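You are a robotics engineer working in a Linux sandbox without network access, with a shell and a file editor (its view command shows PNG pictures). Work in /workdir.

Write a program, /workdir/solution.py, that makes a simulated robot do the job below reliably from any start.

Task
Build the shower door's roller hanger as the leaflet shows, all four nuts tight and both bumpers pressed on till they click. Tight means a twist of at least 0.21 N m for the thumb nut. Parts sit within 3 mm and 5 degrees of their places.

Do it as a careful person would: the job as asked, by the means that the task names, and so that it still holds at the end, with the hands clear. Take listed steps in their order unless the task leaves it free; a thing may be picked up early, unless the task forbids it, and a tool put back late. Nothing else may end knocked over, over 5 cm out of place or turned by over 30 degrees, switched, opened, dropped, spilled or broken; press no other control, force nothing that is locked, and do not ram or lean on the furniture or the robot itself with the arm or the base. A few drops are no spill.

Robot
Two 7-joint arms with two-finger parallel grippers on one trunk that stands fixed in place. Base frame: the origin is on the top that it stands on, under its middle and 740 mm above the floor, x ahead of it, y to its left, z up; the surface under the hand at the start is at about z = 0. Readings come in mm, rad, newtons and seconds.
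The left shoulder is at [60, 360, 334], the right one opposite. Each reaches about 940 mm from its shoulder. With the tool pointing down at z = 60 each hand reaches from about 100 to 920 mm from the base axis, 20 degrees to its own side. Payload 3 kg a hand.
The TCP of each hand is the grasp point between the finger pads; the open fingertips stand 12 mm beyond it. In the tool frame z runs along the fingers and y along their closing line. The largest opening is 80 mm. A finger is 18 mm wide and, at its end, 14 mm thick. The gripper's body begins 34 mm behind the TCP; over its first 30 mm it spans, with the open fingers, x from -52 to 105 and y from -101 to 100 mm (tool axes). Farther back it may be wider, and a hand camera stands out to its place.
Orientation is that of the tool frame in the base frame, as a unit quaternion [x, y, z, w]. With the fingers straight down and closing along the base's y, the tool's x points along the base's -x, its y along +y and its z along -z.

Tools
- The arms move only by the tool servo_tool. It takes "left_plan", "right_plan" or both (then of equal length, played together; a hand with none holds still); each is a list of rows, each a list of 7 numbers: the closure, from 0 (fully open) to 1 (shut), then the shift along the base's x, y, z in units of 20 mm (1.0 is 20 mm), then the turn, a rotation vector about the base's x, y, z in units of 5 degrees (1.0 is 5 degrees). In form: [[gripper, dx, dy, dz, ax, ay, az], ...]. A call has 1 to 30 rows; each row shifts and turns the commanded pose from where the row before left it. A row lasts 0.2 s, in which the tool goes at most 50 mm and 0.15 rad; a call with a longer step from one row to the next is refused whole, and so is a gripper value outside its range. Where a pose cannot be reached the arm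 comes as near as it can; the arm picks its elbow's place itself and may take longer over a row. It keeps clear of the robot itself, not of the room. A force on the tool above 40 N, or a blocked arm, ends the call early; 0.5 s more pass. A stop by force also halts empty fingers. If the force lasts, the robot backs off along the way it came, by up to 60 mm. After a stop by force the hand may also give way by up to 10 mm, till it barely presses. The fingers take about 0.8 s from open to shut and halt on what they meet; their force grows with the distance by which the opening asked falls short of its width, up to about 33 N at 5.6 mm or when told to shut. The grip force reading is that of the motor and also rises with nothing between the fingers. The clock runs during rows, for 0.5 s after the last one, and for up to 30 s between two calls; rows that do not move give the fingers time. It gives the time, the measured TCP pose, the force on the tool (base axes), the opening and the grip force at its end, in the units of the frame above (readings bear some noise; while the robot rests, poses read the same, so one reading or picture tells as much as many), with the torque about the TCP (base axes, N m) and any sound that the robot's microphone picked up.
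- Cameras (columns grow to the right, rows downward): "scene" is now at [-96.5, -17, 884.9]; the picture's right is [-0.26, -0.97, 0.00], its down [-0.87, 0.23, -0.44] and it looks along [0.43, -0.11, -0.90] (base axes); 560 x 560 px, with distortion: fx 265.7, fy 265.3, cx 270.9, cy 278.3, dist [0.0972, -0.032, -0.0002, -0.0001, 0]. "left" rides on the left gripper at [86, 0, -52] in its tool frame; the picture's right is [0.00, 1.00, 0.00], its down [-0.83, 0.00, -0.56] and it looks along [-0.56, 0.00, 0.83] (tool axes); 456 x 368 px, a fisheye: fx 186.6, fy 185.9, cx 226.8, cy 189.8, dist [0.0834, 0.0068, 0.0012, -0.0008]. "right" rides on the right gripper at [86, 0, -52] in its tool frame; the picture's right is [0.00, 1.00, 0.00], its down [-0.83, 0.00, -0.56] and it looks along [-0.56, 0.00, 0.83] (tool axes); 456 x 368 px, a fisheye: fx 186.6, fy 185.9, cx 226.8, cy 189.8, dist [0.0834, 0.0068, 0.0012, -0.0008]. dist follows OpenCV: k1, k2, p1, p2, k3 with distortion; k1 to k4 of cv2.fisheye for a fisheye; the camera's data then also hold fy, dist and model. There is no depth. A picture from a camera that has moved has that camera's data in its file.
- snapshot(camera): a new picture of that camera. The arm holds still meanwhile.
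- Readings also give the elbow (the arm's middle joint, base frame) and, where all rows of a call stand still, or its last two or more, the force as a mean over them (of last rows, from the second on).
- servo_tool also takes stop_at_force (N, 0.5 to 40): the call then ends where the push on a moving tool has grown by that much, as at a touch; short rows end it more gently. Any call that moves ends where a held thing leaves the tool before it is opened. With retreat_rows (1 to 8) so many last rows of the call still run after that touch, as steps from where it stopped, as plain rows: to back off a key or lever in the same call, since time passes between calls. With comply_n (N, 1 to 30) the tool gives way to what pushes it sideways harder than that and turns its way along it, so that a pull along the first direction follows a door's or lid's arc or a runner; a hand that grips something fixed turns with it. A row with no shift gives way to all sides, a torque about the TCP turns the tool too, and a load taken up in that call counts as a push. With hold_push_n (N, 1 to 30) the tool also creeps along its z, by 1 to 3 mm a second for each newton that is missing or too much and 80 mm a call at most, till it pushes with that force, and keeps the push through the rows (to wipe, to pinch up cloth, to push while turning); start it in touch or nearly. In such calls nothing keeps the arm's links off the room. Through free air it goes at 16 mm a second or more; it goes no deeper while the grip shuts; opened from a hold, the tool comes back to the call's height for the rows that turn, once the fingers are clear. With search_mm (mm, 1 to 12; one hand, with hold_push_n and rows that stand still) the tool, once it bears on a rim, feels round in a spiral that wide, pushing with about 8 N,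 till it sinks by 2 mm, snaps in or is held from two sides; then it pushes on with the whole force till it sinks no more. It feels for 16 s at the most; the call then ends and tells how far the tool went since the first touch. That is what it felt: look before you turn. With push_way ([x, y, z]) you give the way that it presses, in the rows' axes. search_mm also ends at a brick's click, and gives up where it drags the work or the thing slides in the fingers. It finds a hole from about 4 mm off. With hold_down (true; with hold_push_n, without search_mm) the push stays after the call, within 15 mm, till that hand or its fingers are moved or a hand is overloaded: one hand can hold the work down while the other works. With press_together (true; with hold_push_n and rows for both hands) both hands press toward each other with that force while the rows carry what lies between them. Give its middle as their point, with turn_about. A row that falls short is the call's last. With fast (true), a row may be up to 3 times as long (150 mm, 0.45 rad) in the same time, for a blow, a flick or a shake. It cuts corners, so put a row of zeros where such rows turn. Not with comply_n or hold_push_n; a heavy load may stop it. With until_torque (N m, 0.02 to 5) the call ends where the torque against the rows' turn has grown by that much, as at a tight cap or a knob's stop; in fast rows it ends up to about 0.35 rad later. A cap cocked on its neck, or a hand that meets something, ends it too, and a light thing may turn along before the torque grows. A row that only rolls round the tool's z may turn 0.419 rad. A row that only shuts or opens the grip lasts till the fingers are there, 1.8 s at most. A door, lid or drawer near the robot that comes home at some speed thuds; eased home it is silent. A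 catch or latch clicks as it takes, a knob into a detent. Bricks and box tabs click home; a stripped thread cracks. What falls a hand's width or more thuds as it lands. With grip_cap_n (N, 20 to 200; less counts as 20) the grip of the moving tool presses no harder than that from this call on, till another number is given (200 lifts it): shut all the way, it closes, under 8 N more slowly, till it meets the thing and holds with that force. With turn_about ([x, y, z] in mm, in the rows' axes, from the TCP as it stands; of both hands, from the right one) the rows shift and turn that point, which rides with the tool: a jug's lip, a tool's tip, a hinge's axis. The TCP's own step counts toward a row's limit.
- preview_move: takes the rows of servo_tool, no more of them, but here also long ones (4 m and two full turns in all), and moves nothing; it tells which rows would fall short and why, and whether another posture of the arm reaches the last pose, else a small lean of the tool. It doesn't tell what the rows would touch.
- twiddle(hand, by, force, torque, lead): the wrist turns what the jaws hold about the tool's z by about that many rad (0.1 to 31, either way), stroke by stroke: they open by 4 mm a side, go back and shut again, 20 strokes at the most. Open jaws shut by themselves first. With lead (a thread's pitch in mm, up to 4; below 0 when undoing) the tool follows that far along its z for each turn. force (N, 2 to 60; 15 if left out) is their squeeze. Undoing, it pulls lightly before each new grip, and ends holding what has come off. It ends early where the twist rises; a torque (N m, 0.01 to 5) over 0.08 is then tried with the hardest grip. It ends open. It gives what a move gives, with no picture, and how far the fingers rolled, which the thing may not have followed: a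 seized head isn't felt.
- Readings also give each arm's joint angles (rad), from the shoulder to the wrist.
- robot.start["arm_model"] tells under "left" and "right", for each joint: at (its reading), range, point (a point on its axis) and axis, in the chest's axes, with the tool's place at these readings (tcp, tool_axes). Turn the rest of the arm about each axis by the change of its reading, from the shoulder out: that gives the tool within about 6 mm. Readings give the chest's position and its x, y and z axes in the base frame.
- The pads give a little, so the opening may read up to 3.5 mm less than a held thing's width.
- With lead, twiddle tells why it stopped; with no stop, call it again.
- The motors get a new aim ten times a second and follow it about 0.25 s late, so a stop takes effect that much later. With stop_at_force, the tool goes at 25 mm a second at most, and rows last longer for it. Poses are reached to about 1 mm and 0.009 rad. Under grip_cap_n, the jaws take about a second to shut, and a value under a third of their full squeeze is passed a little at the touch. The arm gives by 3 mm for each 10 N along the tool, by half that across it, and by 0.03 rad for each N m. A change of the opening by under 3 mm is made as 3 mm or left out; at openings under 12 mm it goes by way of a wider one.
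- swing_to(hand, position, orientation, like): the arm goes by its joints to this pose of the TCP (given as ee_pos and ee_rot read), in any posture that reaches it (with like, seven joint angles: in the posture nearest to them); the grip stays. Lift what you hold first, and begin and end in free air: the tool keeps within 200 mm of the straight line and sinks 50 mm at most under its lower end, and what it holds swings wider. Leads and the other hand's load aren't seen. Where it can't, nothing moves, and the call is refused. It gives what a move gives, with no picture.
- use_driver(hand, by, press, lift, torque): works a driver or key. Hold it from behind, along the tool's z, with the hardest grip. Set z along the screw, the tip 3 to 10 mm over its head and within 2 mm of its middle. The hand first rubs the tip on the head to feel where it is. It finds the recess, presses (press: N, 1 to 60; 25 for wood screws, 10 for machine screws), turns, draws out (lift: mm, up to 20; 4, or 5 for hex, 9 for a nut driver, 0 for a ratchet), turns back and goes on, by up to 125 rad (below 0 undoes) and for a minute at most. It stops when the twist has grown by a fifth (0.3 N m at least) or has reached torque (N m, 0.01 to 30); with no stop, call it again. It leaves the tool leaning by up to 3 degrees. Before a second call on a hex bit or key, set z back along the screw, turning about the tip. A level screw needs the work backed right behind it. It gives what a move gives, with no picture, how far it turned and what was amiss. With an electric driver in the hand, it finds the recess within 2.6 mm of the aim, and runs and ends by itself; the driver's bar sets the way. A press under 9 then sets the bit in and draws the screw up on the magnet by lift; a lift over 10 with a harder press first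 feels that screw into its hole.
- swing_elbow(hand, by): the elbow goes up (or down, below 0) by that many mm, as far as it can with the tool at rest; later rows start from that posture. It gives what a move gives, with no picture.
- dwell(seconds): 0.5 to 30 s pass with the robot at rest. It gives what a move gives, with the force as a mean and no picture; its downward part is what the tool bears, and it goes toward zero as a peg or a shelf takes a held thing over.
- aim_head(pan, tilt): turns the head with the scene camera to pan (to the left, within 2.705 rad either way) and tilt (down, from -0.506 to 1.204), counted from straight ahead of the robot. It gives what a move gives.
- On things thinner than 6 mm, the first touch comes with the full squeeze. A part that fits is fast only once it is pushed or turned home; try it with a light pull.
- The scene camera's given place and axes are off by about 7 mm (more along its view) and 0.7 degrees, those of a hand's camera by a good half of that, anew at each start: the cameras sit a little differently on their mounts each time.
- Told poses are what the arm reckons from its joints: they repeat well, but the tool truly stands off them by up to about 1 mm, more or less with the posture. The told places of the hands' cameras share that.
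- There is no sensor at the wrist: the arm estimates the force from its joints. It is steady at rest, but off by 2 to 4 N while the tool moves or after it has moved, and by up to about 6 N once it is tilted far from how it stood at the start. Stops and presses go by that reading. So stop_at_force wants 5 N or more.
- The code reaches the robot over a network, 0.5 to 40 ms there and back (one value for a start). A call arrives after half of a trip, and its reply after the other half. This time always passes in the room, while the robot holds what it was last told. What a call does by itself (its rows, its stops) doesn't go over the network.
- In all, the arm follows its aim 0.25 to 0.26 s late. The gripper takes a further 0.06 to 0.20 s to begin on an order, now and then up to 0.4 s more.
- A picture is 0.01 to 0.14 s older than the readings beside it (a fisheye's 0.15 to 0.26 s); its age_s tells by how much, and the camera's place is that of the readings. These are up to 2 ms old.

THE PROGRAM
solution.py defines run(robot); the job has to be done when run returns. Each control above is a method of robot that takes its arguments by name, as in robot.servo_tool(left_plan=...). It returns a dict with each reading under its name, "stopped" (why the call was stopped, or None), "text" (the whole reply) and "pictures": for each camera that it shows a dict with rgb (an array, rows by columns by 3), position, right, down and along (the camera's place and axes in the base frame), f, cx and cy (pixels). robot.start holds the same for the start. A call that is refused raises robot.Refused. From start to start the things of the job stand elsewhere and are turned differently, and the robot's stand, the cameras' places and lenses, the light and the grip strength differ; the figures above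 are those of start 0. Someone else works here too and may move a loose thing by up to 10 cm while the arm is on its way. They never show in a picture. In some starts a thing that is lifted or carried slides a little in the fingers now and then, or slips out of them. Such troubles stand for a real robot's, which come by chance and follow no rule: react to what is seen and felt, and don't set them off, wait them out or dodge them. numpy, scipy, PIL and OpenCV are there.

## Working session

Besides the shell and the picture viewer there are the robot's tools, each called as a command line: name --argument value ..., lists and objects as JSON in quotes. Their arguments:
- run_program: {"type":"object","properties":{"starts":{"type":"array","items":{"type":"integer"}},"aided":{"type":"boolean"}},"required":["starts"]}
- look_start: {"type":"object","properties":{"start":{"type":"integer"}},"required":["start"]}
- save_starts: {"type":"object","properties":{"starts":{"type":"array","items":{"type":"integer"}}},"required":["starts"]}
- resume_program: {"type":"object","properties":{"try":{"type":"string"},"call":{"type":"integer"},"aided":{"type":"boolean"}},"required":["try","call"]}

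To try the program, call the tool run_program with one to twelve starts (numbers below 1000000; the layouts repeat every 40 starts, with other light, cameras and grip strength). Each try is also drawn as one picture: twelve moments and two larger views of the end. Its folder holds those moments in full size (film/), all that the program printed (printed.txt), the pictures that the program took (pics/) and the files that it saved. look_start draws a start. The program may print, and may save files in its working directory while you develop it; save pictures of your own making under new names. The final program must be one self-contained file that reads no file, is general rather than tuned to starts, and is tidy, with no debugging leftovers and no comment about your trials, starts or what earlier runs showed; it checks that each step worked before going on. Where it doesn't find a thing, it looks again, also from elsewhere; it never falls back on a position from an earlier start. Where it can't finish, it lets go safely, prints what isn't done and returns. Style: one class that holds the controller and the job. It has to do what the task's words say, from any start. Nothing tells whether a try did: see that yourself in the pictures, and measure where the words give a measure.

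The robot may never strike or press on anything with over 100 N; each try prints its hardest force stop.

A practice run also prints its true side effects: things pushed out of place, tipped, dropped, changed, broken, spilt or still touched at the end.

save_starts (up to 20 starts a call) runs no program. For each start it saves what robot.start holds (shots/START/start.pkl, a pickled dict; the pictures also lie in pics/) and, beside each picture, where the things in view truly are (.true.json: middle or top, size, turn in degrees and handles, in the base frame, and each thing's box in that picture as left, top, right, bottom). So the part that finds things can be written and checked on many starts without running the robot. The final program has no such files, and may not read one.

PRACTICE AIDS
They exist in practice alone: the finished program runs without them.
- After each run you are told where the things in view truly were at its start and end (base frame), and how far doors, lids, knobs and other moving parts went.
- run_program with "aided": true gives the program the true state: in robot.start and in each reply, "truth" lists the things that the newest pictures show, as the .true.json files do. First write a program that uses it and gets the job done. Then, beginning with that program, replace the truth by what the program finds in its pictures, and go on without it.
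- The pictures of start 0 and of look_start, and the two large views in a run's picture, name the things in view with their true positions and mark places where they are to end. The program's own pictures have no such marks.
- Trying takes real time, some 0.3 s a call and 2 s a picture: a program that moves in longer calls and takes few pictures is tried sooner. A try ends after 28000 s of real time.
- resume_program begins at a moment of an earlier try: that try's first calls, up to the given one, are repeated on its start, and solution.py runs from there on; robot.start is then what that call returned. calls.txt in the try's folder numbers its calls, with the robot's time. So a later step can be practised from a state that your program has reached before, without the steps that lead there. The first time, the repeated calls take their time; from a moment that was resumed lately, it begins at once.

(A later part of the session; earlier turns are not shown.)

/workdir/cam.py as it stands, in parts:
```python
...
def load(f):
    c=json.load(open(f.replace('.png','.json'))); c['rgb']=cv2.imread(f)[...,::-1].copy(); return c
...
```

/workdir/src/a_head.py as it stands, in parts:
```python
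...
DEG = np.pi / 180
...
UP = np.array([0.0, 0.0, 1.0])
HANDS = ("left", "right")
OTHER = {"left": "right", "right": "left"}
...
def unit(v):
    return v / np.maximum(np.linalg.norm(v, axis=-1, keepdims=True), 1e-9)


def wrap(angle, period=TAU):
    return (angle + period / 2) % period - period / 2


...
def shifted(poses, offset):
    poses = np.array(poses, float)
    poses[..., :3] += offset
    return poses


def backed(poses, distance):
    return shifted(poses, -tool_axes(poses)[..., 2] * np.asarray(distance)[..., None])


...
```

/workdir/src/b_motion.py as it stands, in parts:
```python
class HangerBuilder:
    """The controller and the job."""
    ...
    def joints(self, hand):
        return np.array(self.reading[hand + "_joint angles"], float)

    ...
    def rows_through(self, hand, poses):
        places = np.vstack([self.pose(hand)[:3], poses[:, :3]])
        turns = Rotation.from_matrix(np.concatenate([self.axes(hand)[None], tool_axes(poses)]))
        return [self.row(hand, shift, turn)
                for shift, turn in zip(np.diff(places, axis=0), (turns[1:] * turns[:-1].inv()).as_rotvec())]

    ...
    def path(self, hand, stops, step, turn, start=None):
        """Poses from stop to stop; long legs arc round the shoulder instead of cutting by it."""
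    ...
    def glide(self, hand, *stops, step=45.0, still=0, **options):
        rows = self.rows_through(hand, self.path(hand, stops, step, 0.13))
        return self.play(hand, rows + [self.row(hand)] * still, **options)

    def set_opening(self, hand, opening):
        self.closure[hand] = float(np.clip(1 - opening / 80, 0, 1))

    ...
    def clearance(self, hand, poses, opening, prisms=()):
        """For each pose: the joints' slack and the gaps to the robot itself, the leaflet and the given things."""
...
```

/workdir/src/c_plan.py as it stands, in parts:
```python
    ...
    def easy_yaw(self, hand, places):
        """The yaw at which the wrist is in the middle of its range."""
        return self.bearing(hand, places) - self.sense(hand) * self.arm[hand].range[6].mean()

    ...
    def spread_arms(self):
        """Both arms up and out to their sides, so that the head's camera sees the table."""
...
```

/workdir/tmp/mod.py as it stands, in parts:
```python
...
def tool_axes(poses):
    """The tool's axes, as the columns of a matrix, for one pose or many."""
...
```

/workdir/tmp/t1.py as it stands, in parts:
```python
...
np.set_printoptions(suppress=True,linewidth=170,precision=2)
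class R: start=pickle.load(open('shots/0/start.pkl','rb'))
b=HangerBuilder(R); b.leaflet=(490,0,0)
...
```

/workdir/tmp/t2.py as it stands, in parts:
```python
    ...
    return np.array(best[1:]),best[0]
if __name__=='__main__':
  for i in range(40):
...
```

View /workdir/tmp/a.png

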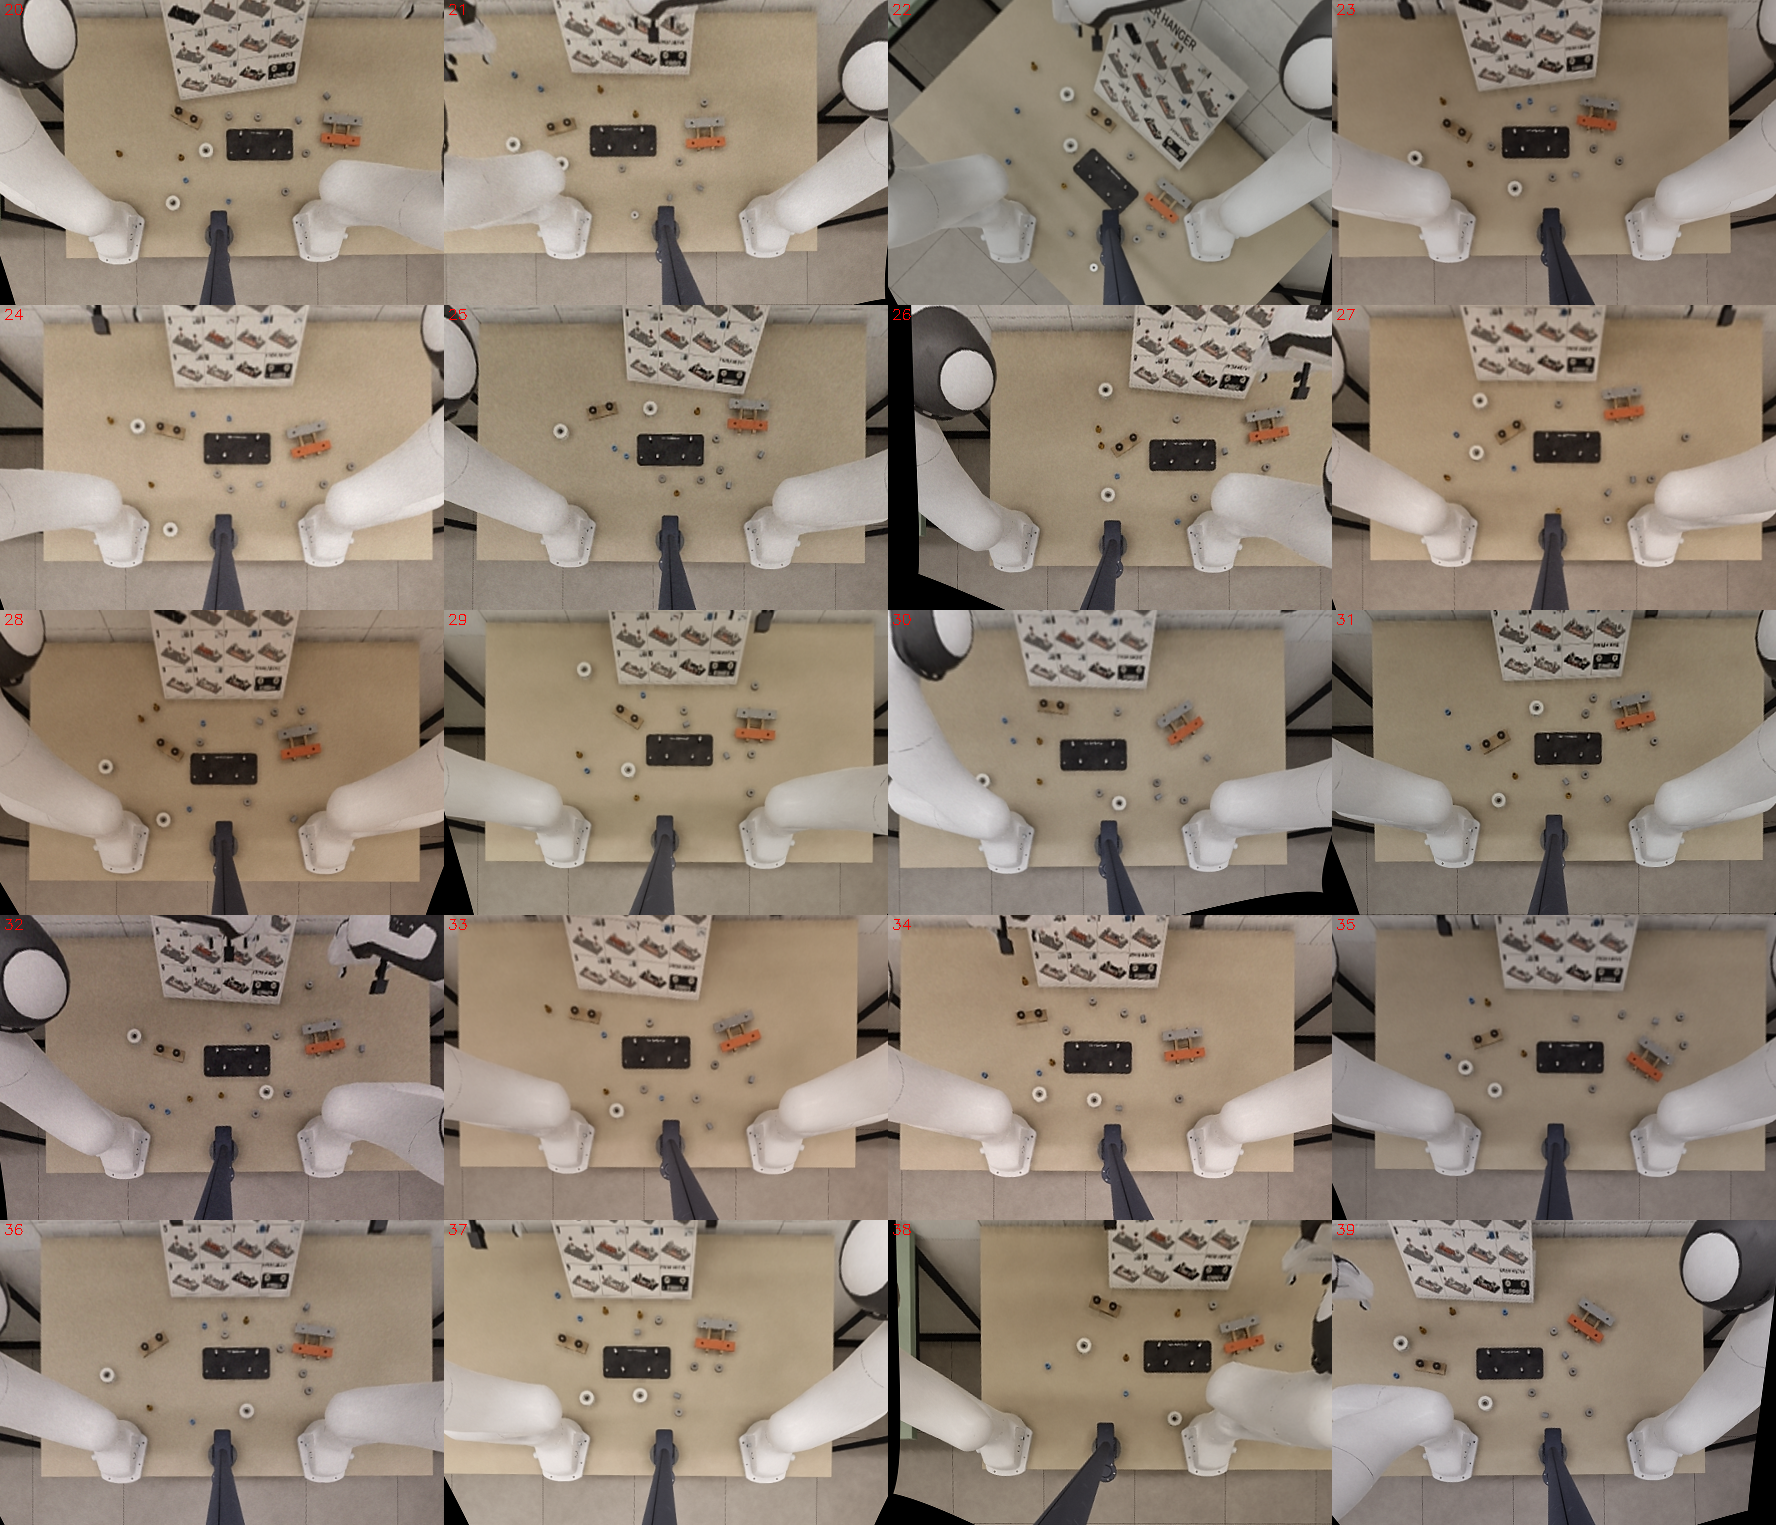

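```bash
cd /workdir; python3 - <<'E'
import pickle,glob,numpy as np,re,collections
np.set_printoptions(suppress=True,linewidth=200)
ok=[];bad=[]
for f in sorted(glob.glob('runs/013_*/log.pkl')):
    if '62' in f: continue
    log,T=pickle.load(open(f,'rb'))
    for hand,stops,r,gap,slack,q,pose in log:
        if stops[-1][2]>100:
            if r: print('HIGH',f[9:16],hand,stops[-1].round(1),r[:200])
            continue
        (ok if r is None else bad).append((gap.min(),slack.min(),hand,(stops[-1]/[1,1,1,np.pi/180,np.pi/180]).round(),r,f[9:16],q))
ok.sort(key=lambda a:a[0]); print(len(ok),len(bad))
for a in ok[:16]: print('ok ',round(a[0]),round(a[1],2),a[2],a[3])
seen=collections.Counter()
for a in sorted(bad,key=lambda a:-a[0]):
    k=(a[5],a[3][0]); seen[k]+=1
    if seen[k]<=4: print('bad',a[5],round(a[0]),round(a[1],2),a[2],a[3],a[4][27:170])
E
```

```text
167 168
ok  14 0.76 left [ 115. -109.   16. -103.   15.]
ok  18 0.38 left [  93.    2.   16. -180.  -30.]
ok  19 0.19 left [160.  19.  14. -49.   0.]
ok  20 0.4 right [136. 123.  13. -15.   0.]
ok  23 0.91 right [228. 280.  13.  30.   0.]
ok  25 0.1 right [  36. -212.   16.   60.   45.]
ok  27 0.97 left [ 145. -221.   14.  -90.    0.]
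ok  28 0.5 left [161. -81.  14. -90.   0.]
ok  29 0.51 left [162. -84.  14. -90.   0.]
ok  30 0.49 right [164.  78.  14.  60.   0.]
ok  30 0.58 left [  89. -231.   16. -135.  -30.]
ok  31 0.12 left [ 137.   38.   13. -165.    0.]
ok  31 0.34 right [106. -21.  20. 180. -30.]
ok  32 0.9 left [ 140. -202.   14. -135.    0.]
ok  33 0.63 left [ 176. -294.   16. -120.  -30.]
ok  34 0.64 left [ 255. -396.   16. -111.  -30.]
bad start58 45 0.72 left [ 154. -169.   14.   -2.    0.]  row 6, 7 (row 6: the arm would meet the robot's body; short by 23.0 mm and 0.227 rad; another posture of the arm reaches the last pose)
bad start56 39 0.65 left [ 182. -302.   16.    0.   45.]  row 20 (row 20: the arm would meet the robot's body; short by 6.0 mm and 0.0 rad; no clear posture reaches the last pose from here; it does wi
bad start66 37 0.73 left [ 176. -294.   16.   15.   45.]  row 27 (row 27: the arm would meet the robot's body; short by 8.0 mm and 0.0 rad; no clear posture reaches the last pose from here; it does wi
bad start66 37 0.73 left [ 176. -294.   16.   30.   45.]  row 26 (row 26: the arm would meet the robot's body; short by 7.0 mm and 0.0 rad; no clear posture reaches the last pose from here; it does wi
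bad start78 36 0.53 left [ 110. -239.   16.   45.   45.]  row 23 (row 23: the arm would meet the robot's body; short by 13.0 mm and 0.0 rad; no clear posture reaches the last pose from here; it does w
bad start66 35 0.68 left [ 176. -294.   16.    0.   45.]  row 26 (row 26: the arm would meet the robot's body; short by 10.0 mm and 0.0 rad; no clear posture reaches the last pose from here; it does w
bad start59 32 0.87 right [162. 290.  20. 150. -30.] : row 9 (row 9: the arm would meet the robot's body; short by 7.0 mm and 0.0 rad; no clear posture reaches the last pose from here; it does wit
bad start58 31 0.06 right [ 184. -341.   16.  -15.   45.] : row 17 (row 17: the arm would meet the robot's body; short by 18.0 mm and 0.0 rad; no clear posture reaches the last pose from here; it does 
bad start59 31 0.81 right [162. 290.  20. 135. -30.] : row 9 (row 9: the arm would meet the robot's body; short by 11.0 mm and 0.0 rad; no clear posture reaches the last pose from here; it does wi
bad start58 30 0.65 left [ 184. -341.   16.   30.   45.]  row 27 (row 27: the arm would meet the robot's body; short by 21.0 mm and 0.0 rad; no clear posture reaches the last pose from here; it does w
bad start58 30 0.06 right [ 184. -341.   16.   30.   45.] : row 19 (row 19: the arm would meet the robot's body; short by 20.0 mm and 0.0 rad; no clear posture reaches the last pose from here; it does 
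bad start45 29 0.86 left [ 157. -286.   16. -150.  -30.]  row 5, 6, 7, 8, 9, 10, 11 (row 5: the arm would meet the robot's body; short by 7.0 mm and 0.175 rad; no clear posture reaches the last pose f
bad start45 29 0.79 left [ 157. -286.   16. -135.  -30.]  row 5, 6, 7, 8, 9, 10, 11 (row 5: the arm would meet the robot's body; short by 7.0 mm and 0.14 rad; no clear posture reaches the last pose fr
bad start59 29 0.05 left [162. 290.  20. -60.  45.]  row 23 (row 23: the arm would meet the robot's body; short by 27.0 mm and 0.0 rad; no clear posture reaches the last pose from here; it does w
bad start58 29 0.07 right [ 184. -341.   16.    0.   45.] : row 18 (row 18: the arm would meet the robot's body; short by 15.0 mm and 0.0 rad; no clear posture reaches the last pose from here; it does 
bad start44 28 0.92 right [ 14. 144.  16. 210. -30.] : row 8, 9, 10, 11 (row 8: the arm would meet the robot's body; short by 17.0 mm and 0.157 rad; no clear posture reaches the last pose from her
bad start44 28 0.92 right [ 14. 144.  16.  30.  30.] : row 7, 8, 9, 10 (row 7: the arm would meet the robot's body; short by 51.0 mm and 0.07 rad; another posture of the arm reaches the last pose)
bad start44 28 0.92 right [ 14. 144.  16.  30.  30.] : row 11, 12, 13, 14 (row 11: the arm would meet the other arm; short by 19.0 mm and 0.0 rad; another posture of the arm reaches the last pose)
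bad start44 28 0.92 right [ 14. 144.  16.  30.  30.] : row 9, 10, 11, 12 (row 9: the arm would meet the other arm; short by 30.0 mm and 0.0 rad; another posture of the arm reaches the last pose)
bad start59 28 0.76 right [162. 290.  20. -15.  45.] : row 8 (row 8: the arm would meet the robot's body; short by 24.0 mm and 0.0 rad; no clear posture reaches the last pose from here; it does wi
bad start45 27 0.05 right [ 157. -286.   16.   60.   45.] : row 23 (row 23: the arm would meet the robot's body; short by 28.0 mm and 0.0 rad; no clear posture reaches the last pose from here; it does 
bad start45 27 0.76 left [ 157. -286.   16.   15.   45.]  row 5 (row 5: the arm would meet the robot's body; short by 28.0 mm and 0.0 rad; no clear posture reaches the last pose from here; it does wit
bad start56 25 0.89 left [ 182. -302.   16. -150.  -15.]  row 6 (row 6: the arm would meet the robot's body; short by 31.0 mm and 0.0 rad; no clear posture reaches the last pose from here; it does wit
bad start56 25 0.6 left [ 255. -396.   16. -111.  -15.]  row 30 (row 30: the arm would meet the robot's body; short by 10.0 mm and 0.0 rad; no clear posture reaches the last pose from here; it does w
bad start66 24 0.91 left [ 176. -294.   16. -150.  -15.]  row 27 (row 27: the arm would meet the robot's body; short by 38.0 mm and 0.0 rad; no clear posture reaches the last pose from here; it does w
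bad start56 23 0.87 left [ 182. -302.   16. -165.  -15.]  row 7 (row 7: the arm would meet the robot's body; short by 35.0 mm and 0.0 rad; no clear posture reaches the last pose from here; it does wit
bad start66 22 0.65 left [  89. -231.   16. -105.  -15.]  row 5 (row 5: the arm would meet the robot's body; short by 42.0 mm and 0.0 rad; no clear posture reaches the last pose from here; it does wit
bad start59 22 0.91 left [ 226. -279.   14.  -30.    0.]  row 4, 5, 6, 7 (row 4: the arm would meet the robot's body; short by 8.0 mm and 0.122 rad; another posture of the arm reaches the last pose)
bad start59 22 0.91 left [ 226. -279.   14.  -30.    0.]  row 6, 7, 8, 9, 10 (row 6: the arm would meet the other arm; short by 5.0 mm and 0.07 rad; another posture of the arm reaches the last pose)
bad start59 22 0.91 left [ 226. -279.   14.  -30.    0.]  row 15, 16, 17, 18 (row 15: the arm would meet the other arm; short by 28.0 mm and 0.0 rad; another posture of the arm reaches the last pose)
bad start59 22 0.91 left [ 226. -279.   14.  -30.    0.]  row 12, 13, 14, 15 (row 12: the arm would meet the other arm; short by 30.0 mm and 0.0 rad; another posture of the arm reaches the last pose)
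bad start78 21 0.69 left [ 110. -239.   16.   30.   30.]  row 23, 24 (row 23: the arm would meet the robot's body; short by 8.0 mm and 0.0 rad; no clear posture reaches the last pose from here; it doe
bad start56 21 0.9 left [ 182. -302.   16. -135.  -15.]  row 6 (row 6: the arm would meet the robot's body; short by 42.0 mm and 0.0 rad; no clear posture reaches the last pose from here; it does wit
bad start78 20 0.67 left [ 110. -239.   16. -105.  -15.]  row 24, 25 (row 24: the arm would meet the robot's body; short by 5.0 mm and 0.0 rad; no clear posture reaches the last pose from here; it doe
bad start78 20 0.73 left [ 110. -239.   16. -120.  -15.]  row 24, 25 (row 24: the arm would meet the robot's body; short by 8.0 mm and 0.0 rad; no clear posture reaches the last pose from here; it doe
bad start56 19 0.88 right [237. 297.  20. 120.   0.] : row 3 (row 3: the arm would meet the other arm; short by 6.0 mm and 0.017 rad; another posture of the arm reaches the last pose)
bad start56 19 0.88 right [237. 297.  20. 120.   0.] : row 4, 5, 6, 7 (row 4: the arm would meet the other arm; short by 12.0 mm and 0.035 rad; another posture of the arm reaches the last pose)
bad start56 19 0.88 right [237. 297.  20. 120.   0.] : row 12, 13, 14, 15 (row 12: the arm would meet the other arm; short by 40.0 mm and 0.0 rad; another posture of the arm reaches the last pose)
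bad start56 19 0.88 right [237. 297.  20. 120.   0.] : row 8, 9, 10, 11 (row 8: the arm would meet the other arm; short by 40.0 mm and 0.0 rad; another posture of the arm reaches the last pose)
bad start66 18 0.7 left [  89. -231.   16. -120.  -15.]  row 4, 5 (row 4: the arm would meet the robot's body; short by 9.0 mm and 0.0 rad; no clear posture reaches the last pose from here; it does w
bad start66 15 0.78 left [  89. -231.   16. -135.  -15.]  row 4, 5 (row 4: the arm would meet the robot's body; short by 13.0 mm and 0.0 rad; no clear posture reaches the last pose from here; it does 
bad start51 14 0.48 left [  36. -212.   16. -135.  -30.]  row 11 (row 11: the arm would meet the robot's body; short by 18.0 mm and 0.0 rad; no clear posture reaches the last pose from here; it does w
```

```bash
cd /workdir; python3 - <<'E'
import pickle
log,T=pickle.load(open('runs/013_start58/log.pkl','rb'))
for l in [l for l in log if l[2]][:3]: print(l[2])
E
cat > tmp/probe.py <<'E'

import pickle,time,os
def run(robot):
    b=HangerBuilder(robot); seed=int(abs(robot.start['left_ee_pos'][0]*10)); rng=np.random.default_rng(seed)
    b.spread_arms(); hand=HANDS[seed%2]; side=1 if hand=='left' else -1
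    b.glide(hand,np.array([400,side*120,200,-side*.8,0])); out=[]; b.set_opening(hand,44)
    print(hand,b.joints(hand),b.joints(OTHER[hand]))
    while len(out)<450:
        n=200; which=rng.choice(3,n,p=[.3,.4,.3]); C=np.array([[60,side*360],[60,-side*360],[0,0]])[which]
        r=np.where(which==2,rng.uniform(50,220,n),rng.uniform(90,290,n)); be=np.where(which==0,rng.uniform(-1.9,1.5,n)*side,np.where(which==1,rng.uniform(-.6,1.9,n)*side,rng.uniform(-2,2,n)))
        P=np.c_[C+r[:,None]*np.c_[np.cos(be),np.sin(be)],np.where(rng.random(n)<.7,16,rng.uniform(20,250,n)),rng.uniform(-4,4,n),np.where(rng.random(n)<.25,0,rng.uniform(-40,60,n)*DEG)]
        e=b.easy_yaw(hand,P); P[:,3]=e+wrap(P[:,3]-e); g=b.clearance(hand,P,44)
        for p,gap,sl in zip(P,g.robot,g.slack):
            if sl<.1 or not -12<gap<65: continue
            far=backed(p,60); d=unit(np.array([400,side*60,0])-p[:3]*[1,1,0]); far=shifted(far,d*110+UP*40)
            poses=np.vstack([b.path(hand,[far],120,.6),p])
            try: t=robot.preview_move(**{hand+'_plan':b.rows_through(hand,poses)})['text']
            except robot.Refused as e: t='refused '+str(e)
            out.append((hand,p,far,len(poses),t,gap,sl))
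    pickle.dump((out,b.joints(OTHER[hand])),open('probe.pkl','wb'))
E
cat src/a_head.py src/a2_vision.py src/b_motion.py src/c_plan.py tmp/probe.py > solution.py
```

```text
left hand would fall short: row 27 (row 27: the arm would meet the robot's body; short by 21.0 mm and 0.0 rad; no clear posture reaches the last pose from here; it does with the tool turned by [-0.14, 0.227, 0.0] rad about the base axes)
left hand would fall short: row 26 (row 26: the arm would meet the robot's body; short by 18.0 mm and 0.0 rad; no clear posture reaches the last pose from here; it does with the tool turned by [-0.175, 0.14, 0.14] rad about the base axes)
left hand would fall short: row 26 (row 26: the arm would meet the robot's body; short by 21.0 mm and 0.0 rad; no clear posture reaches the last pose from here; it does with the tool turned by [-0.192, 0.192, 0.0] rad about the base axes)
```

run_program --starts '[1,2,6,7,8,10]'

```text
start 1: the program ran to its end; ended at 27 s after 472 calls; force stops 0; side effects: none; picture: runs/014_start1/film.png
truly, at the start (base frame, mm): gasket strip middle [277.0, -218.0, 14.0], turned -86.0 degrees; clamp bar middle [347.0, -212.0, 15.0], turned -86.0 degrees; axle bush middle [381.0, 536.0, 10.0], turned 113.0 degrees; door roller middle [197.0, 212.0, 8.0], turned 1.0 degrees; thick washer middle [406.0, 398.0, 21.0], turned -74.0 degrees; pane sleeve middle [307.0, 261.0, 5.0], turned 124.0 degrees; axle bush middle [279.0, 410.0, 10.0], turned 114.0 degrees; door roller middle [513.0, 346.0, 8.0], turned -92.0 degrees; thick washer middle [423.0, 341.0, 21.0], turned -74.0 degrees; pane sleeve middle [478.0, 279.0, 5.0], turned -61.0 degrees; thumb nut middle [446.0, 122.0, 6.0], turned 148.0 degrees;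 thumb nut middle [191.0, -217.0, 6.0], turned 135.0 degrees; end bumper middle [196.0, -114.0, 9.0], turned -146.0 degrees; thumb nut middle [197.0, 24.0, 6.0], turned 92.0 degrees; thumb nut middle [484.0, 17.0, 6.0], turned -157.0 degrees; end bumper middle [68.0, -87.0, 9.0], turned -79.0 degrees
truly, at the end (base frame, mm): gasket strip middle [277.0, -218.0, 14.0], turned -86.0 degrees; clamp bar middle [347.0, -212.0, 15.0], turned -86.0 degrees; axle bush middle [381.0, 536.0, 10.0], turned 113.0 degrees; door roller middle [197.0, 212.0, 8.0], turned 1.0 degrees; thick washer middle [406.0, 398.0, 21.0], turned -74.0 degrees; pane sleeve middle [307.0, 261.0, 5.0], turned 124.0 degrees; axle bush middle [279.0, 410.0, 10.0], turned 114.0 degrees; door roller middle [513.0, 346.0, 8.0], turned -92.0 degrees; thick washer middle [423.0, 341.0, 21.0], turned -74.0 degrees; pane sleeve middle [478.0, 279.0, 5.0], turned -61.0 degrees; thumb nut middle [446.0, 122.0, 6.0], turned 148.0 degrees; thumb nut middle [191.0, -217.0, 6.0], turned 135.0 degrees; end bumper middle [196.0, -114.0, 9.0], turned -146.0 degrees; thumb nut middle [197.0, 24.0, 6.0], turned 92.0 degrees; thumb nut middle [484.0, 17.0, 6.0], turned -157.0 degrees; end bumper middle [68.0, -87.0, 9.0], turned -79.0 degrees
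right [ 0.421 -0.178  0.199  2.649  0.056  0.667 -0.229] [-0.883 -0.209 -0.668  2.34  -0.155  0.972  0.119]

start 2: the program ran to its end; ended at 31 s after 467 calls; force stops 0; side effects: none; picture: runs/014_start2/film.png
truly, at the start (base frame, mm): gasket strip middle [326.0, -278.0, 14.0], turned -77.0 degrees; clamp bar middle [395.0, -262.0, 15.0], turned -77.0 degrees; axle bush middle [236.0, 424.0, 10.0], turned 21.0 degrees; door roller middle [424.0, 232.0, 8.0], turned 129.0 degrees; thick washer middle [360.0, 364.0, 21.0], turned -53.0 degrees; pane sleeve middle [92.0, 208.0, 5.0], turned 115.0 degrees; axle bush middle [311.0, 454.0, 10.0], turned -43.0 degrees; door roller middle [153.0, 130.0, 8.0], turned 79.0 degrees; thick washer middle [397.0, 316.0, 21.0], turned -53.0 degrees; thumb nut middle [167.0, -123.0, 6.0], turned -59.0 degrees; thumb nut middle [319.0, -128.0, 6.0], turned 107.0 degrees; end bumper middle [198.0, -252.0, 9.0], turned 143.0 degrees; thumb nut middle [430.0, -121.0, 6.0], turned 176.0 degrees; thumb nut middle [455.0, 48.0, 6.0], turned -35.0 degrees; end bumper middle [222.0, -180.0, 9.0], turned 19.0 degrees; leaflet middle [621.0, 127.0, 133.0], turned -88.0 degrees
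truly, at the end (base frame, mm): gasket strip middle [326.0, -278.0, 14.0], turned -77.0 degrees; clamp bar middle [395.0, -262.0, 15.0], turned -77.0 degrees; axle bush middle [236.0, 424.0, 10.0], turned 21.0 degrees; door roller middle [424.0, 232.0, 8.0], turned 129.0 degrees; thick washer middle [360.0, 364.0, 21.0], turned -53.0 degrees; pane sleeve middle [92.0, 208.0, 5.0], turned 115.0 degrees; axle bush middle [311.0, 454.0, 10.0], turned -43.0 degrees; door roller middle [153.0, 130.0, 8.0], turned 79.0 degrees; thick washer middle [397.0, 316.0, 21.0], turned -53.0 degrees; pane sleeve middle [191.0, 50.0, 5.0], turned 91.0 degrees; thumb nut middle [167.0, -123.0, 6.0], turned -59.0 degrees; thumb nut middle [319.0, -128.0, 6.0], turned 107.0 degrees; end bumper middle [198.0, -252.0, 9.0], turned 143.0 degrees; thumb nut middle [430.0, -121.0, 6.0], turned 176.0 degrees; thumb nut middle [455.0, 48.0, 6.0], turned -35.0 degrees; end bumper middle [222.0, -180.0, 9.0], turned 19.0 degrees
right [ 0.398 -0.175  0.225  2.655  0.059  0.654 -0.22 ] [-0.745 -0.237 -0.799  2.34  -0.206  0.979  0.155]

start 6: the program ran to its end; ended at 28 s after 461 calls; force stops 0; side effects: none; picture: runs/014_start6/film.png
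truly, at the start (base frame, mm): gasket strip middle [391.0, -214.0, 14.0], turned -110.0 degrees; clamp bar middle [457.0, -238.0, 15.0], turned -110.0 degrees; axle bush middle [308.0, 298.0, 10.0], turned 125.0 degrees; door roller middle [334.0, 492.0, 8.0], turned -124.0 degrees; thick washer middle [480.0, 299.0, 21.0], turned -55.0 degrees; pane sleeve middle [259.0, 213.0, 5.0], turned -125.0 degrees; axle bush middle [517.0, 418.0, 10.0], turned 9.0 degrees; door roller middle [205.0, 232.0, 8.0], turned 88.0 degrees; thick washer middle [515.0, 250.0, 21.0], turned -55.0 degrees; pane sleeve middle [356.0, 232.0, 5.0], turned 149.0 degrees; thumb nut middle [450.0, 120.0, 6.0], turned -108.0 degrees; thumb nut middle [444.0, -65.0, 6.0], turned -25.0 degrees; end bumper middle [241.0, -129.0, 9.0], turned 94.0 degrees; thumb nut middle [260.0, -273.0, 6.0], turned -14.0 degrees; thumb nut middle [203.0, 77.0, 6.0], turned 180.0 degrees; end bumper middle [212.0, -278.0, 9.0], turned 79.0 degrees
truly, at the end (base frame, mm): gasket strip middle [391.0, -214.0, 14.0], turned -110.0 degrees; clamp bar middle [457.0, -238.0, 15.0], turned -110.0 degrees; axle bush middle [308.0, 298.0, 10.0], turned 125.0 degrees; door roller middle [334.0, 492.0, 8.0], turned -124.0 degrees; thick washer middle [480.0, 299.0, 21.0], turned -55.0 degrees; pane sleeve middle [259.0, 213.0, 5.0], turned -125.0 degrees; axle bush middle [517.0, 418.0, 10.0], turned 9.0 degrees; door roller middle [205.0, 232.0, 8.0], turned 88.0 degrees; thick washer middle [515.0, 250.0, 21.0], turned -55.0 degrees; pane sleeve middle [356.0, 232.0, 5.0], turned 149.0 degrees; thumb nut middle [450.0, 120.0, 6.0], turned -108.0 degrees; thumb nut middle [444.0, -65.0, 6.0], turned -25.0 degrees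; end bumper middle [241.0, -129.0, 9.0], turned 94.0 degrees; thumb nut middle [260.0, -273.0, 6.0], turned -14.0 degrees; thumb nut middle [203.0, 77.0, 6.0], turned 180.0 degrees; end bumper middle [212.0, -278.0, 9.0], turned 79.0 degrees
right [ 0.578 -0.168  0.04   2.649  0.     0.66  -0.182] [-0.817 -0.22  -0.731  2.339 -0.178  0.977  0.134]

start 7: the program ran to its end; ended at 20 s after 483 calls; force stops 0; side effects: none; picture: runs/014_start7/film.png
truly, at the start (base frame, mm): gasket strip middle [301.0, -252.0, 14.0], turned -116.0 degrees; clamp bar middle [364.0, -282.0, 15.0], turned -116.0 degrees; axle bush middle [383.0, 231.0, 10.0], turned 94.0 degrees; door roller middle [208.0, 240.0, 8.0], turned 73.0 degrees; thick washer middle [477.0, 292.0, 21.0], turned -66.0 degrees; pane sleeve middle [168.0, 115.0, 5.0], turned 43.0 degrees; axle bush middle [469.0, 382.0, 10.0], turned 58.0 degrees; door roller middle [447.0, 95.0, 8.0], turned 35.0 degrees; thick washer middle [502.0, 237.0, 21.0], turned -66.0 degrees; pane sleeve middle [421.0, 311.0, 5.0], turned 32.0 degrees; thumb nut middle [451.0, 6.0, 6.0], turned 77.0 degrees; thumb nut middle [510.0, -155.0, 6.0], turned 120.0 degrees; end bumper middle [194.0, -190.0, 9.0], turned -177.0 degrees; thumb nut middle [140.0, -227.0, 6.0], turned 163.0 degrees; thumb nut middle [522.0, -63.0, 6.0], turned -81.0 degrees; end bumper middle [83.0, -213.0, 9.0], turned -42.0 degrees
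truly, at the end (base frame, mm): gasket strip middle [301.0, -252.0, 14.0], turned -116.0 degrees; clamp bar middle [364.0, -282.0, 15.0], turned -116.0 degrees; axle bush middle [383.0, 231.0, 10.0], turned 94.0 degrees; door roller middle [208.0, 240.0, 8.0], turned 73.0 degrees; thick washer middle [477.0, 292.0, 21.0], turned -66.0 degrees; pane sleeve middle [168.0, 115.0, 5.0], turned 43.0 degrees; axle bush middle [469.0, 382.0, 10.0], turned 58.0 degrees; door roller middle [447.0, 95.0, 8.0], turned 35.0 degrees; thick washer middle [502.0, 237.0, 21.0], turned -66.0 degrees; pane sleeve middle [421.0, 311.0, 5.0], turned 32.0 degrees; thumb nut middle [451.0, 6.0, 6.0], turned 77.0 degrees; thumb nut middle [510.0, -155.0, 6.0], turned 120.0 degrees; end bumper middle [194.0, -190.0, 9.0], turned -177.0 degrees; thumb nut middle [140.0, -227.0, 6.0], turned 163.0 degrees; thumb nut middle [522.0, -63.0, 6.0], turned -81.0 degrees; end bumper middle [83.0, -213.0, 9.0], turned -42.0 degrees
left [ 0.368 -0.175  0.257  2.651  0.065  0.658 -0.236] [-0.642 -0.264 -0.897  2.335 -0.244  0.99   0.187]

start 8: the program ran to its end; ended at 18 s after 459 calls; force stops 0; side effects: none; picture: runs/014_start8/film.png
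truly, at the start (base frame, mm): gasket strip middle [339.0, -68.0, 14.0], turned -102.0 degrees; clamp bar middle [407.0, -83.0, 15.0], turned -102.0 degrees; axle bush middle [463.0, 206.0, 10.0], turned -115.0 degrees; door roller middle [255.0, 394.0, 8.0], turned -80.0 degrees; thick washer middle [492.0, 435.0, 21.0], turned -82.0 degrees; pane sleeve middle [428.0, 537.0, 5.0], turned -172.0 degrees; axle bush middle [482.0, 117.0, 10.0], turned -33.0 degrees; door roller middle [303.0, 473.0, 8.0], turned 34.0 degrees; thick washer middle [500.0, 376.0, 21.0], turned -82.0 degrees; pane sleeve middle [163.0, 200.0, 5.0], turned 24.0 degrees; thumb nut middle [146.0, -149.0, 6.0], turned 103.0 degrees; thumb nut middle [415.0, -250.0, 6.0], turned 94.0 degrees; end bumper middle [219.0, -80.0, 9.0], turned 20.0 degrees; thumb nut middle [452.0, 66.0, 6.0], turned 11.0 degrees; thumb nut middle [54.0, -195.0, 6.0], turned -59.0 degrees; end bumper middle [508.0, -43.0, 9.0], turned 151.0 degrees
truly, at the end (base frame, mm): gasket strip middle [339.0, -68.0, 14.0], turned -102.0 degrees; clamp bar middle [407.0, -83.0, 15.0], turned -102.0 degrees; axle bush middle [463.0, 206.0, 10.0], turned -115.0 degrees; door roller middle [255.0, 394.0, 8.0], turned -80.0 degrees; thick washer middle [492.0, 435.0, 21.0], turned -82.0 degrees; pane sleeve middle [428.0, 537.0, 5.0], turned -172.0 degrees; axle bush middle [482.0, 117.0, 10.0], turned -33.0 degrees; door roller middle [303.0, 473.0, 8.0], turned 34.0 degrees; thick washer middle [500.0, 376.0, 21.0], turned -82.0 degrees; pane sleeve middle [163.0, 200.0, 5.0], turned 24.0 degrees; thumb nut middle [146.0, -149.0, 6.0], turned 103.0 degrees; thumb nut middle [415.0, -250.0, 6.0], turned 94.0 degrees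; end bumper middle [219.0, -80.0, 9.0], turned 20.0 degrees; thumb nut middle [452.0, 66.0, 6.0], turned 11.0 degrees; thumb nut middle [54.0, -195.0, 6.0], turned -59.0 degrees; end bumper middle [508.0, -43.0, 9.0], turned 151.0 degrees
right [ 0.557 -0.173  0.059  2.655  0.012  0.658 -0.19 ] [-0.871 -0.208 -0.681  2.339 -0.159  0.974  0.124]

start 10: the program ran to its end; ended at 13 s after 454 calls; force stops 0; side effects: none; picture: runs/014_start10/film.png
truly, at the start (base frame, mm): gasket strip middle [424.0, -251.0, 14.0], turned -96.0 degrees; clamp bar middle [494.0, -258.0, 15.0], turned -96.0 degrees; axle bush middle [302.0, 339.0, 10.0], turned -166.0 degrees; door roller middle [278.0, 482.0, 8.0], turned -23.0 degrees; thick washer middle [483.0, 209.0, 21.0], turned -71.0 degrees; pane sleeve middle [227.0, 381.0, 5.0], turned -58.0 degrees; axle bush middle [425.0, 61.0, 10.0], turned 63.0 degrees; door roller middle [198.0, 21.0, 8.0], turned -51.0 degrees; thick washer middle [503.0, 152.0, 21.0], turned -71.0 degrees; pane sleeve middle [373.0, 251.0, 5.0], turned 129.0 degrees; thumb nut middle [202.0, -151.0, 6.0], turned -170.0 degrees; thumb nut middle [141.0, -59.0, 6.0], turned -99.0 degrees; end bumper middle [268.0, -334.0, 9.0], turned -65.0 degrees; thumb nut middle [274.0, -133.0, 6.0], turned 92.0 degrees; thumb nut middle [220.0, -276.0, 6.0], turned -114.0 degrees; end bumper middle [453.0, 15.0, 9.0], turned -168.0 degrees
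truly, at the end (base frame, mm): gasket strip middle [424.0, -251.0, 14.0], turned -96.0 degrees; clamp bar middle [494.0, -258.0, 15.0], turned -96.0 degrees; axle bush middle [302.0, 339.0, 10.0], turned -166.0 degrees; door roller middle [278.0, 482.0, 8.0], turned -23.0 degrees; thick washer middle [483.0, 209.0, 21.0], turned -71.0 degrees; pane sleeve middle [227.0, 381.0, 5.0], turned -58.0 degrees; axle bush middle [425.0, 61.0, 10.0], turned 63.0 degrees; door roller middle [198.0, 21.0, 8.0], turned -51.0 degrees; thick washer middle [503.0, 152.0, 21.0], turned -71.0 degrees; pane sleeve middle [373.0, 251.0, 5.0], turned 129.0 degrees; thumb nut middle [202.0, -151.0, 6.0], turned -170.0 degrees; thumb nut middle [141.0, -59.0, 6.0], turned -99.0 degrees; end bumper middle [268.0, -334.0, 9.0], turned -65.0 degrees; thumb nut middle [274.0, -133.0, 6.0], turned 92.0 degrees; thumb nut middle [220.0, -276.0, 6.0], turned -114.0 degrees; end bumper middle [453.0, 15.0, 9.0], turned -168.0 degrees
left [ 0.386 -0.182  0.236  2.649  0.072  0.67  -0.241] [-0.658 -0.262 -0.88   2.339 -0.243  0.984  0.183]
```

```bash
cd /workdir; cat > tmp/probefit.py <<'E'
import sys,pickle,glob,re,collections; sys.path.insert(0,'tmp')
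from mod import *
np.set_printoptions(suppress=True,linewidth=200,precision=1)
class R: start=pickle.load(open('shots/0/start.pkl','rb'))
b=HangerBuilder(R)
D=[];cnt=collections.Counter()
for f in glob.glob('runs/014_*/probe.pkl'):
    out,q=pickle.load(open(f,'rb'))
    for hand,p,far,n,t,gap,sl in out:
        if hand=='right': p=p*[1,-1,1,-1,1]
        m=re.search(r'\(row (\d+): ([^;]*); short by ([\d.]+) mm and ([\d.]+)',t)
        if not m: k='ok' if 'refused' not in t else 'refused'; s=0
        else: k=('last ' if int(m[1])==n else 'early ')+m[2]; s=float(m[3])
        cnt[k]+=1; D.append((p,k,s,gap,hand,'another posture' in t))
if __name__=='__main__':
    print(cnt)
    import matplotlib; matplotlib.use('Agg'); import matplotlib.pyplot as plt
    fig,ax=plt.subplots(2,3,figsize=(18,12))
    for j,(C,name) in enumerate((((60,360),'own'),((60,-360),'other'),((0,0),'pole'))):
        for p,k,s,gap,h,an in D:
            if np.argmin([np.hypot(*(p[:2]-c)) for c in((60,360),(60,-360),(0,0))])!=j or k.startswith('early'): continue
            col='g' if k=='ok' else 'r' if 'body' in k else 'b'
            ax[0,j].plot(gap,s+np.random.rand()*2,'.',c=col,ms=4); 
            w=p[:3]-tool_axes(p)[:,2]*60
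            ax[1,j].plot(w[0],w[1],'.',c=col,ms=4)
        ax[0,j].set_title(name); ax[1,j].axis('equal')
    plt.savefig('tmp/a.png',dpi=80)
E
python3 tmp/probefit.py
```

```text
Counter({'ok': 1857, "last the arm would meet the robot's body": 487, 'last the arm would meet the other arm': 292, "early the arm would meet the robot's body": 77, 'early joint 4 at its end (1 is at the shoulder)': 31, 'early the arm would meet the other arm': 30, 'early joint 2, 4 at its end (1 is at the shoulder)': 6, 'last joint 1 at its end (1 is at the shoulder)': 1, 'last joint 4 at its end (1 is at the shoulder)': 1})Traceback (most recent call last):
  File "/workdir/tmp/probefit.py", line 17, in <module>
    import matplotlib; matplotlib.use('Agg'); import matplotlib.pyplot as plt
    ^^^^^^^^^^^^^^^^^
ModuleNotFoundError: No module named 'matplotlib'
```

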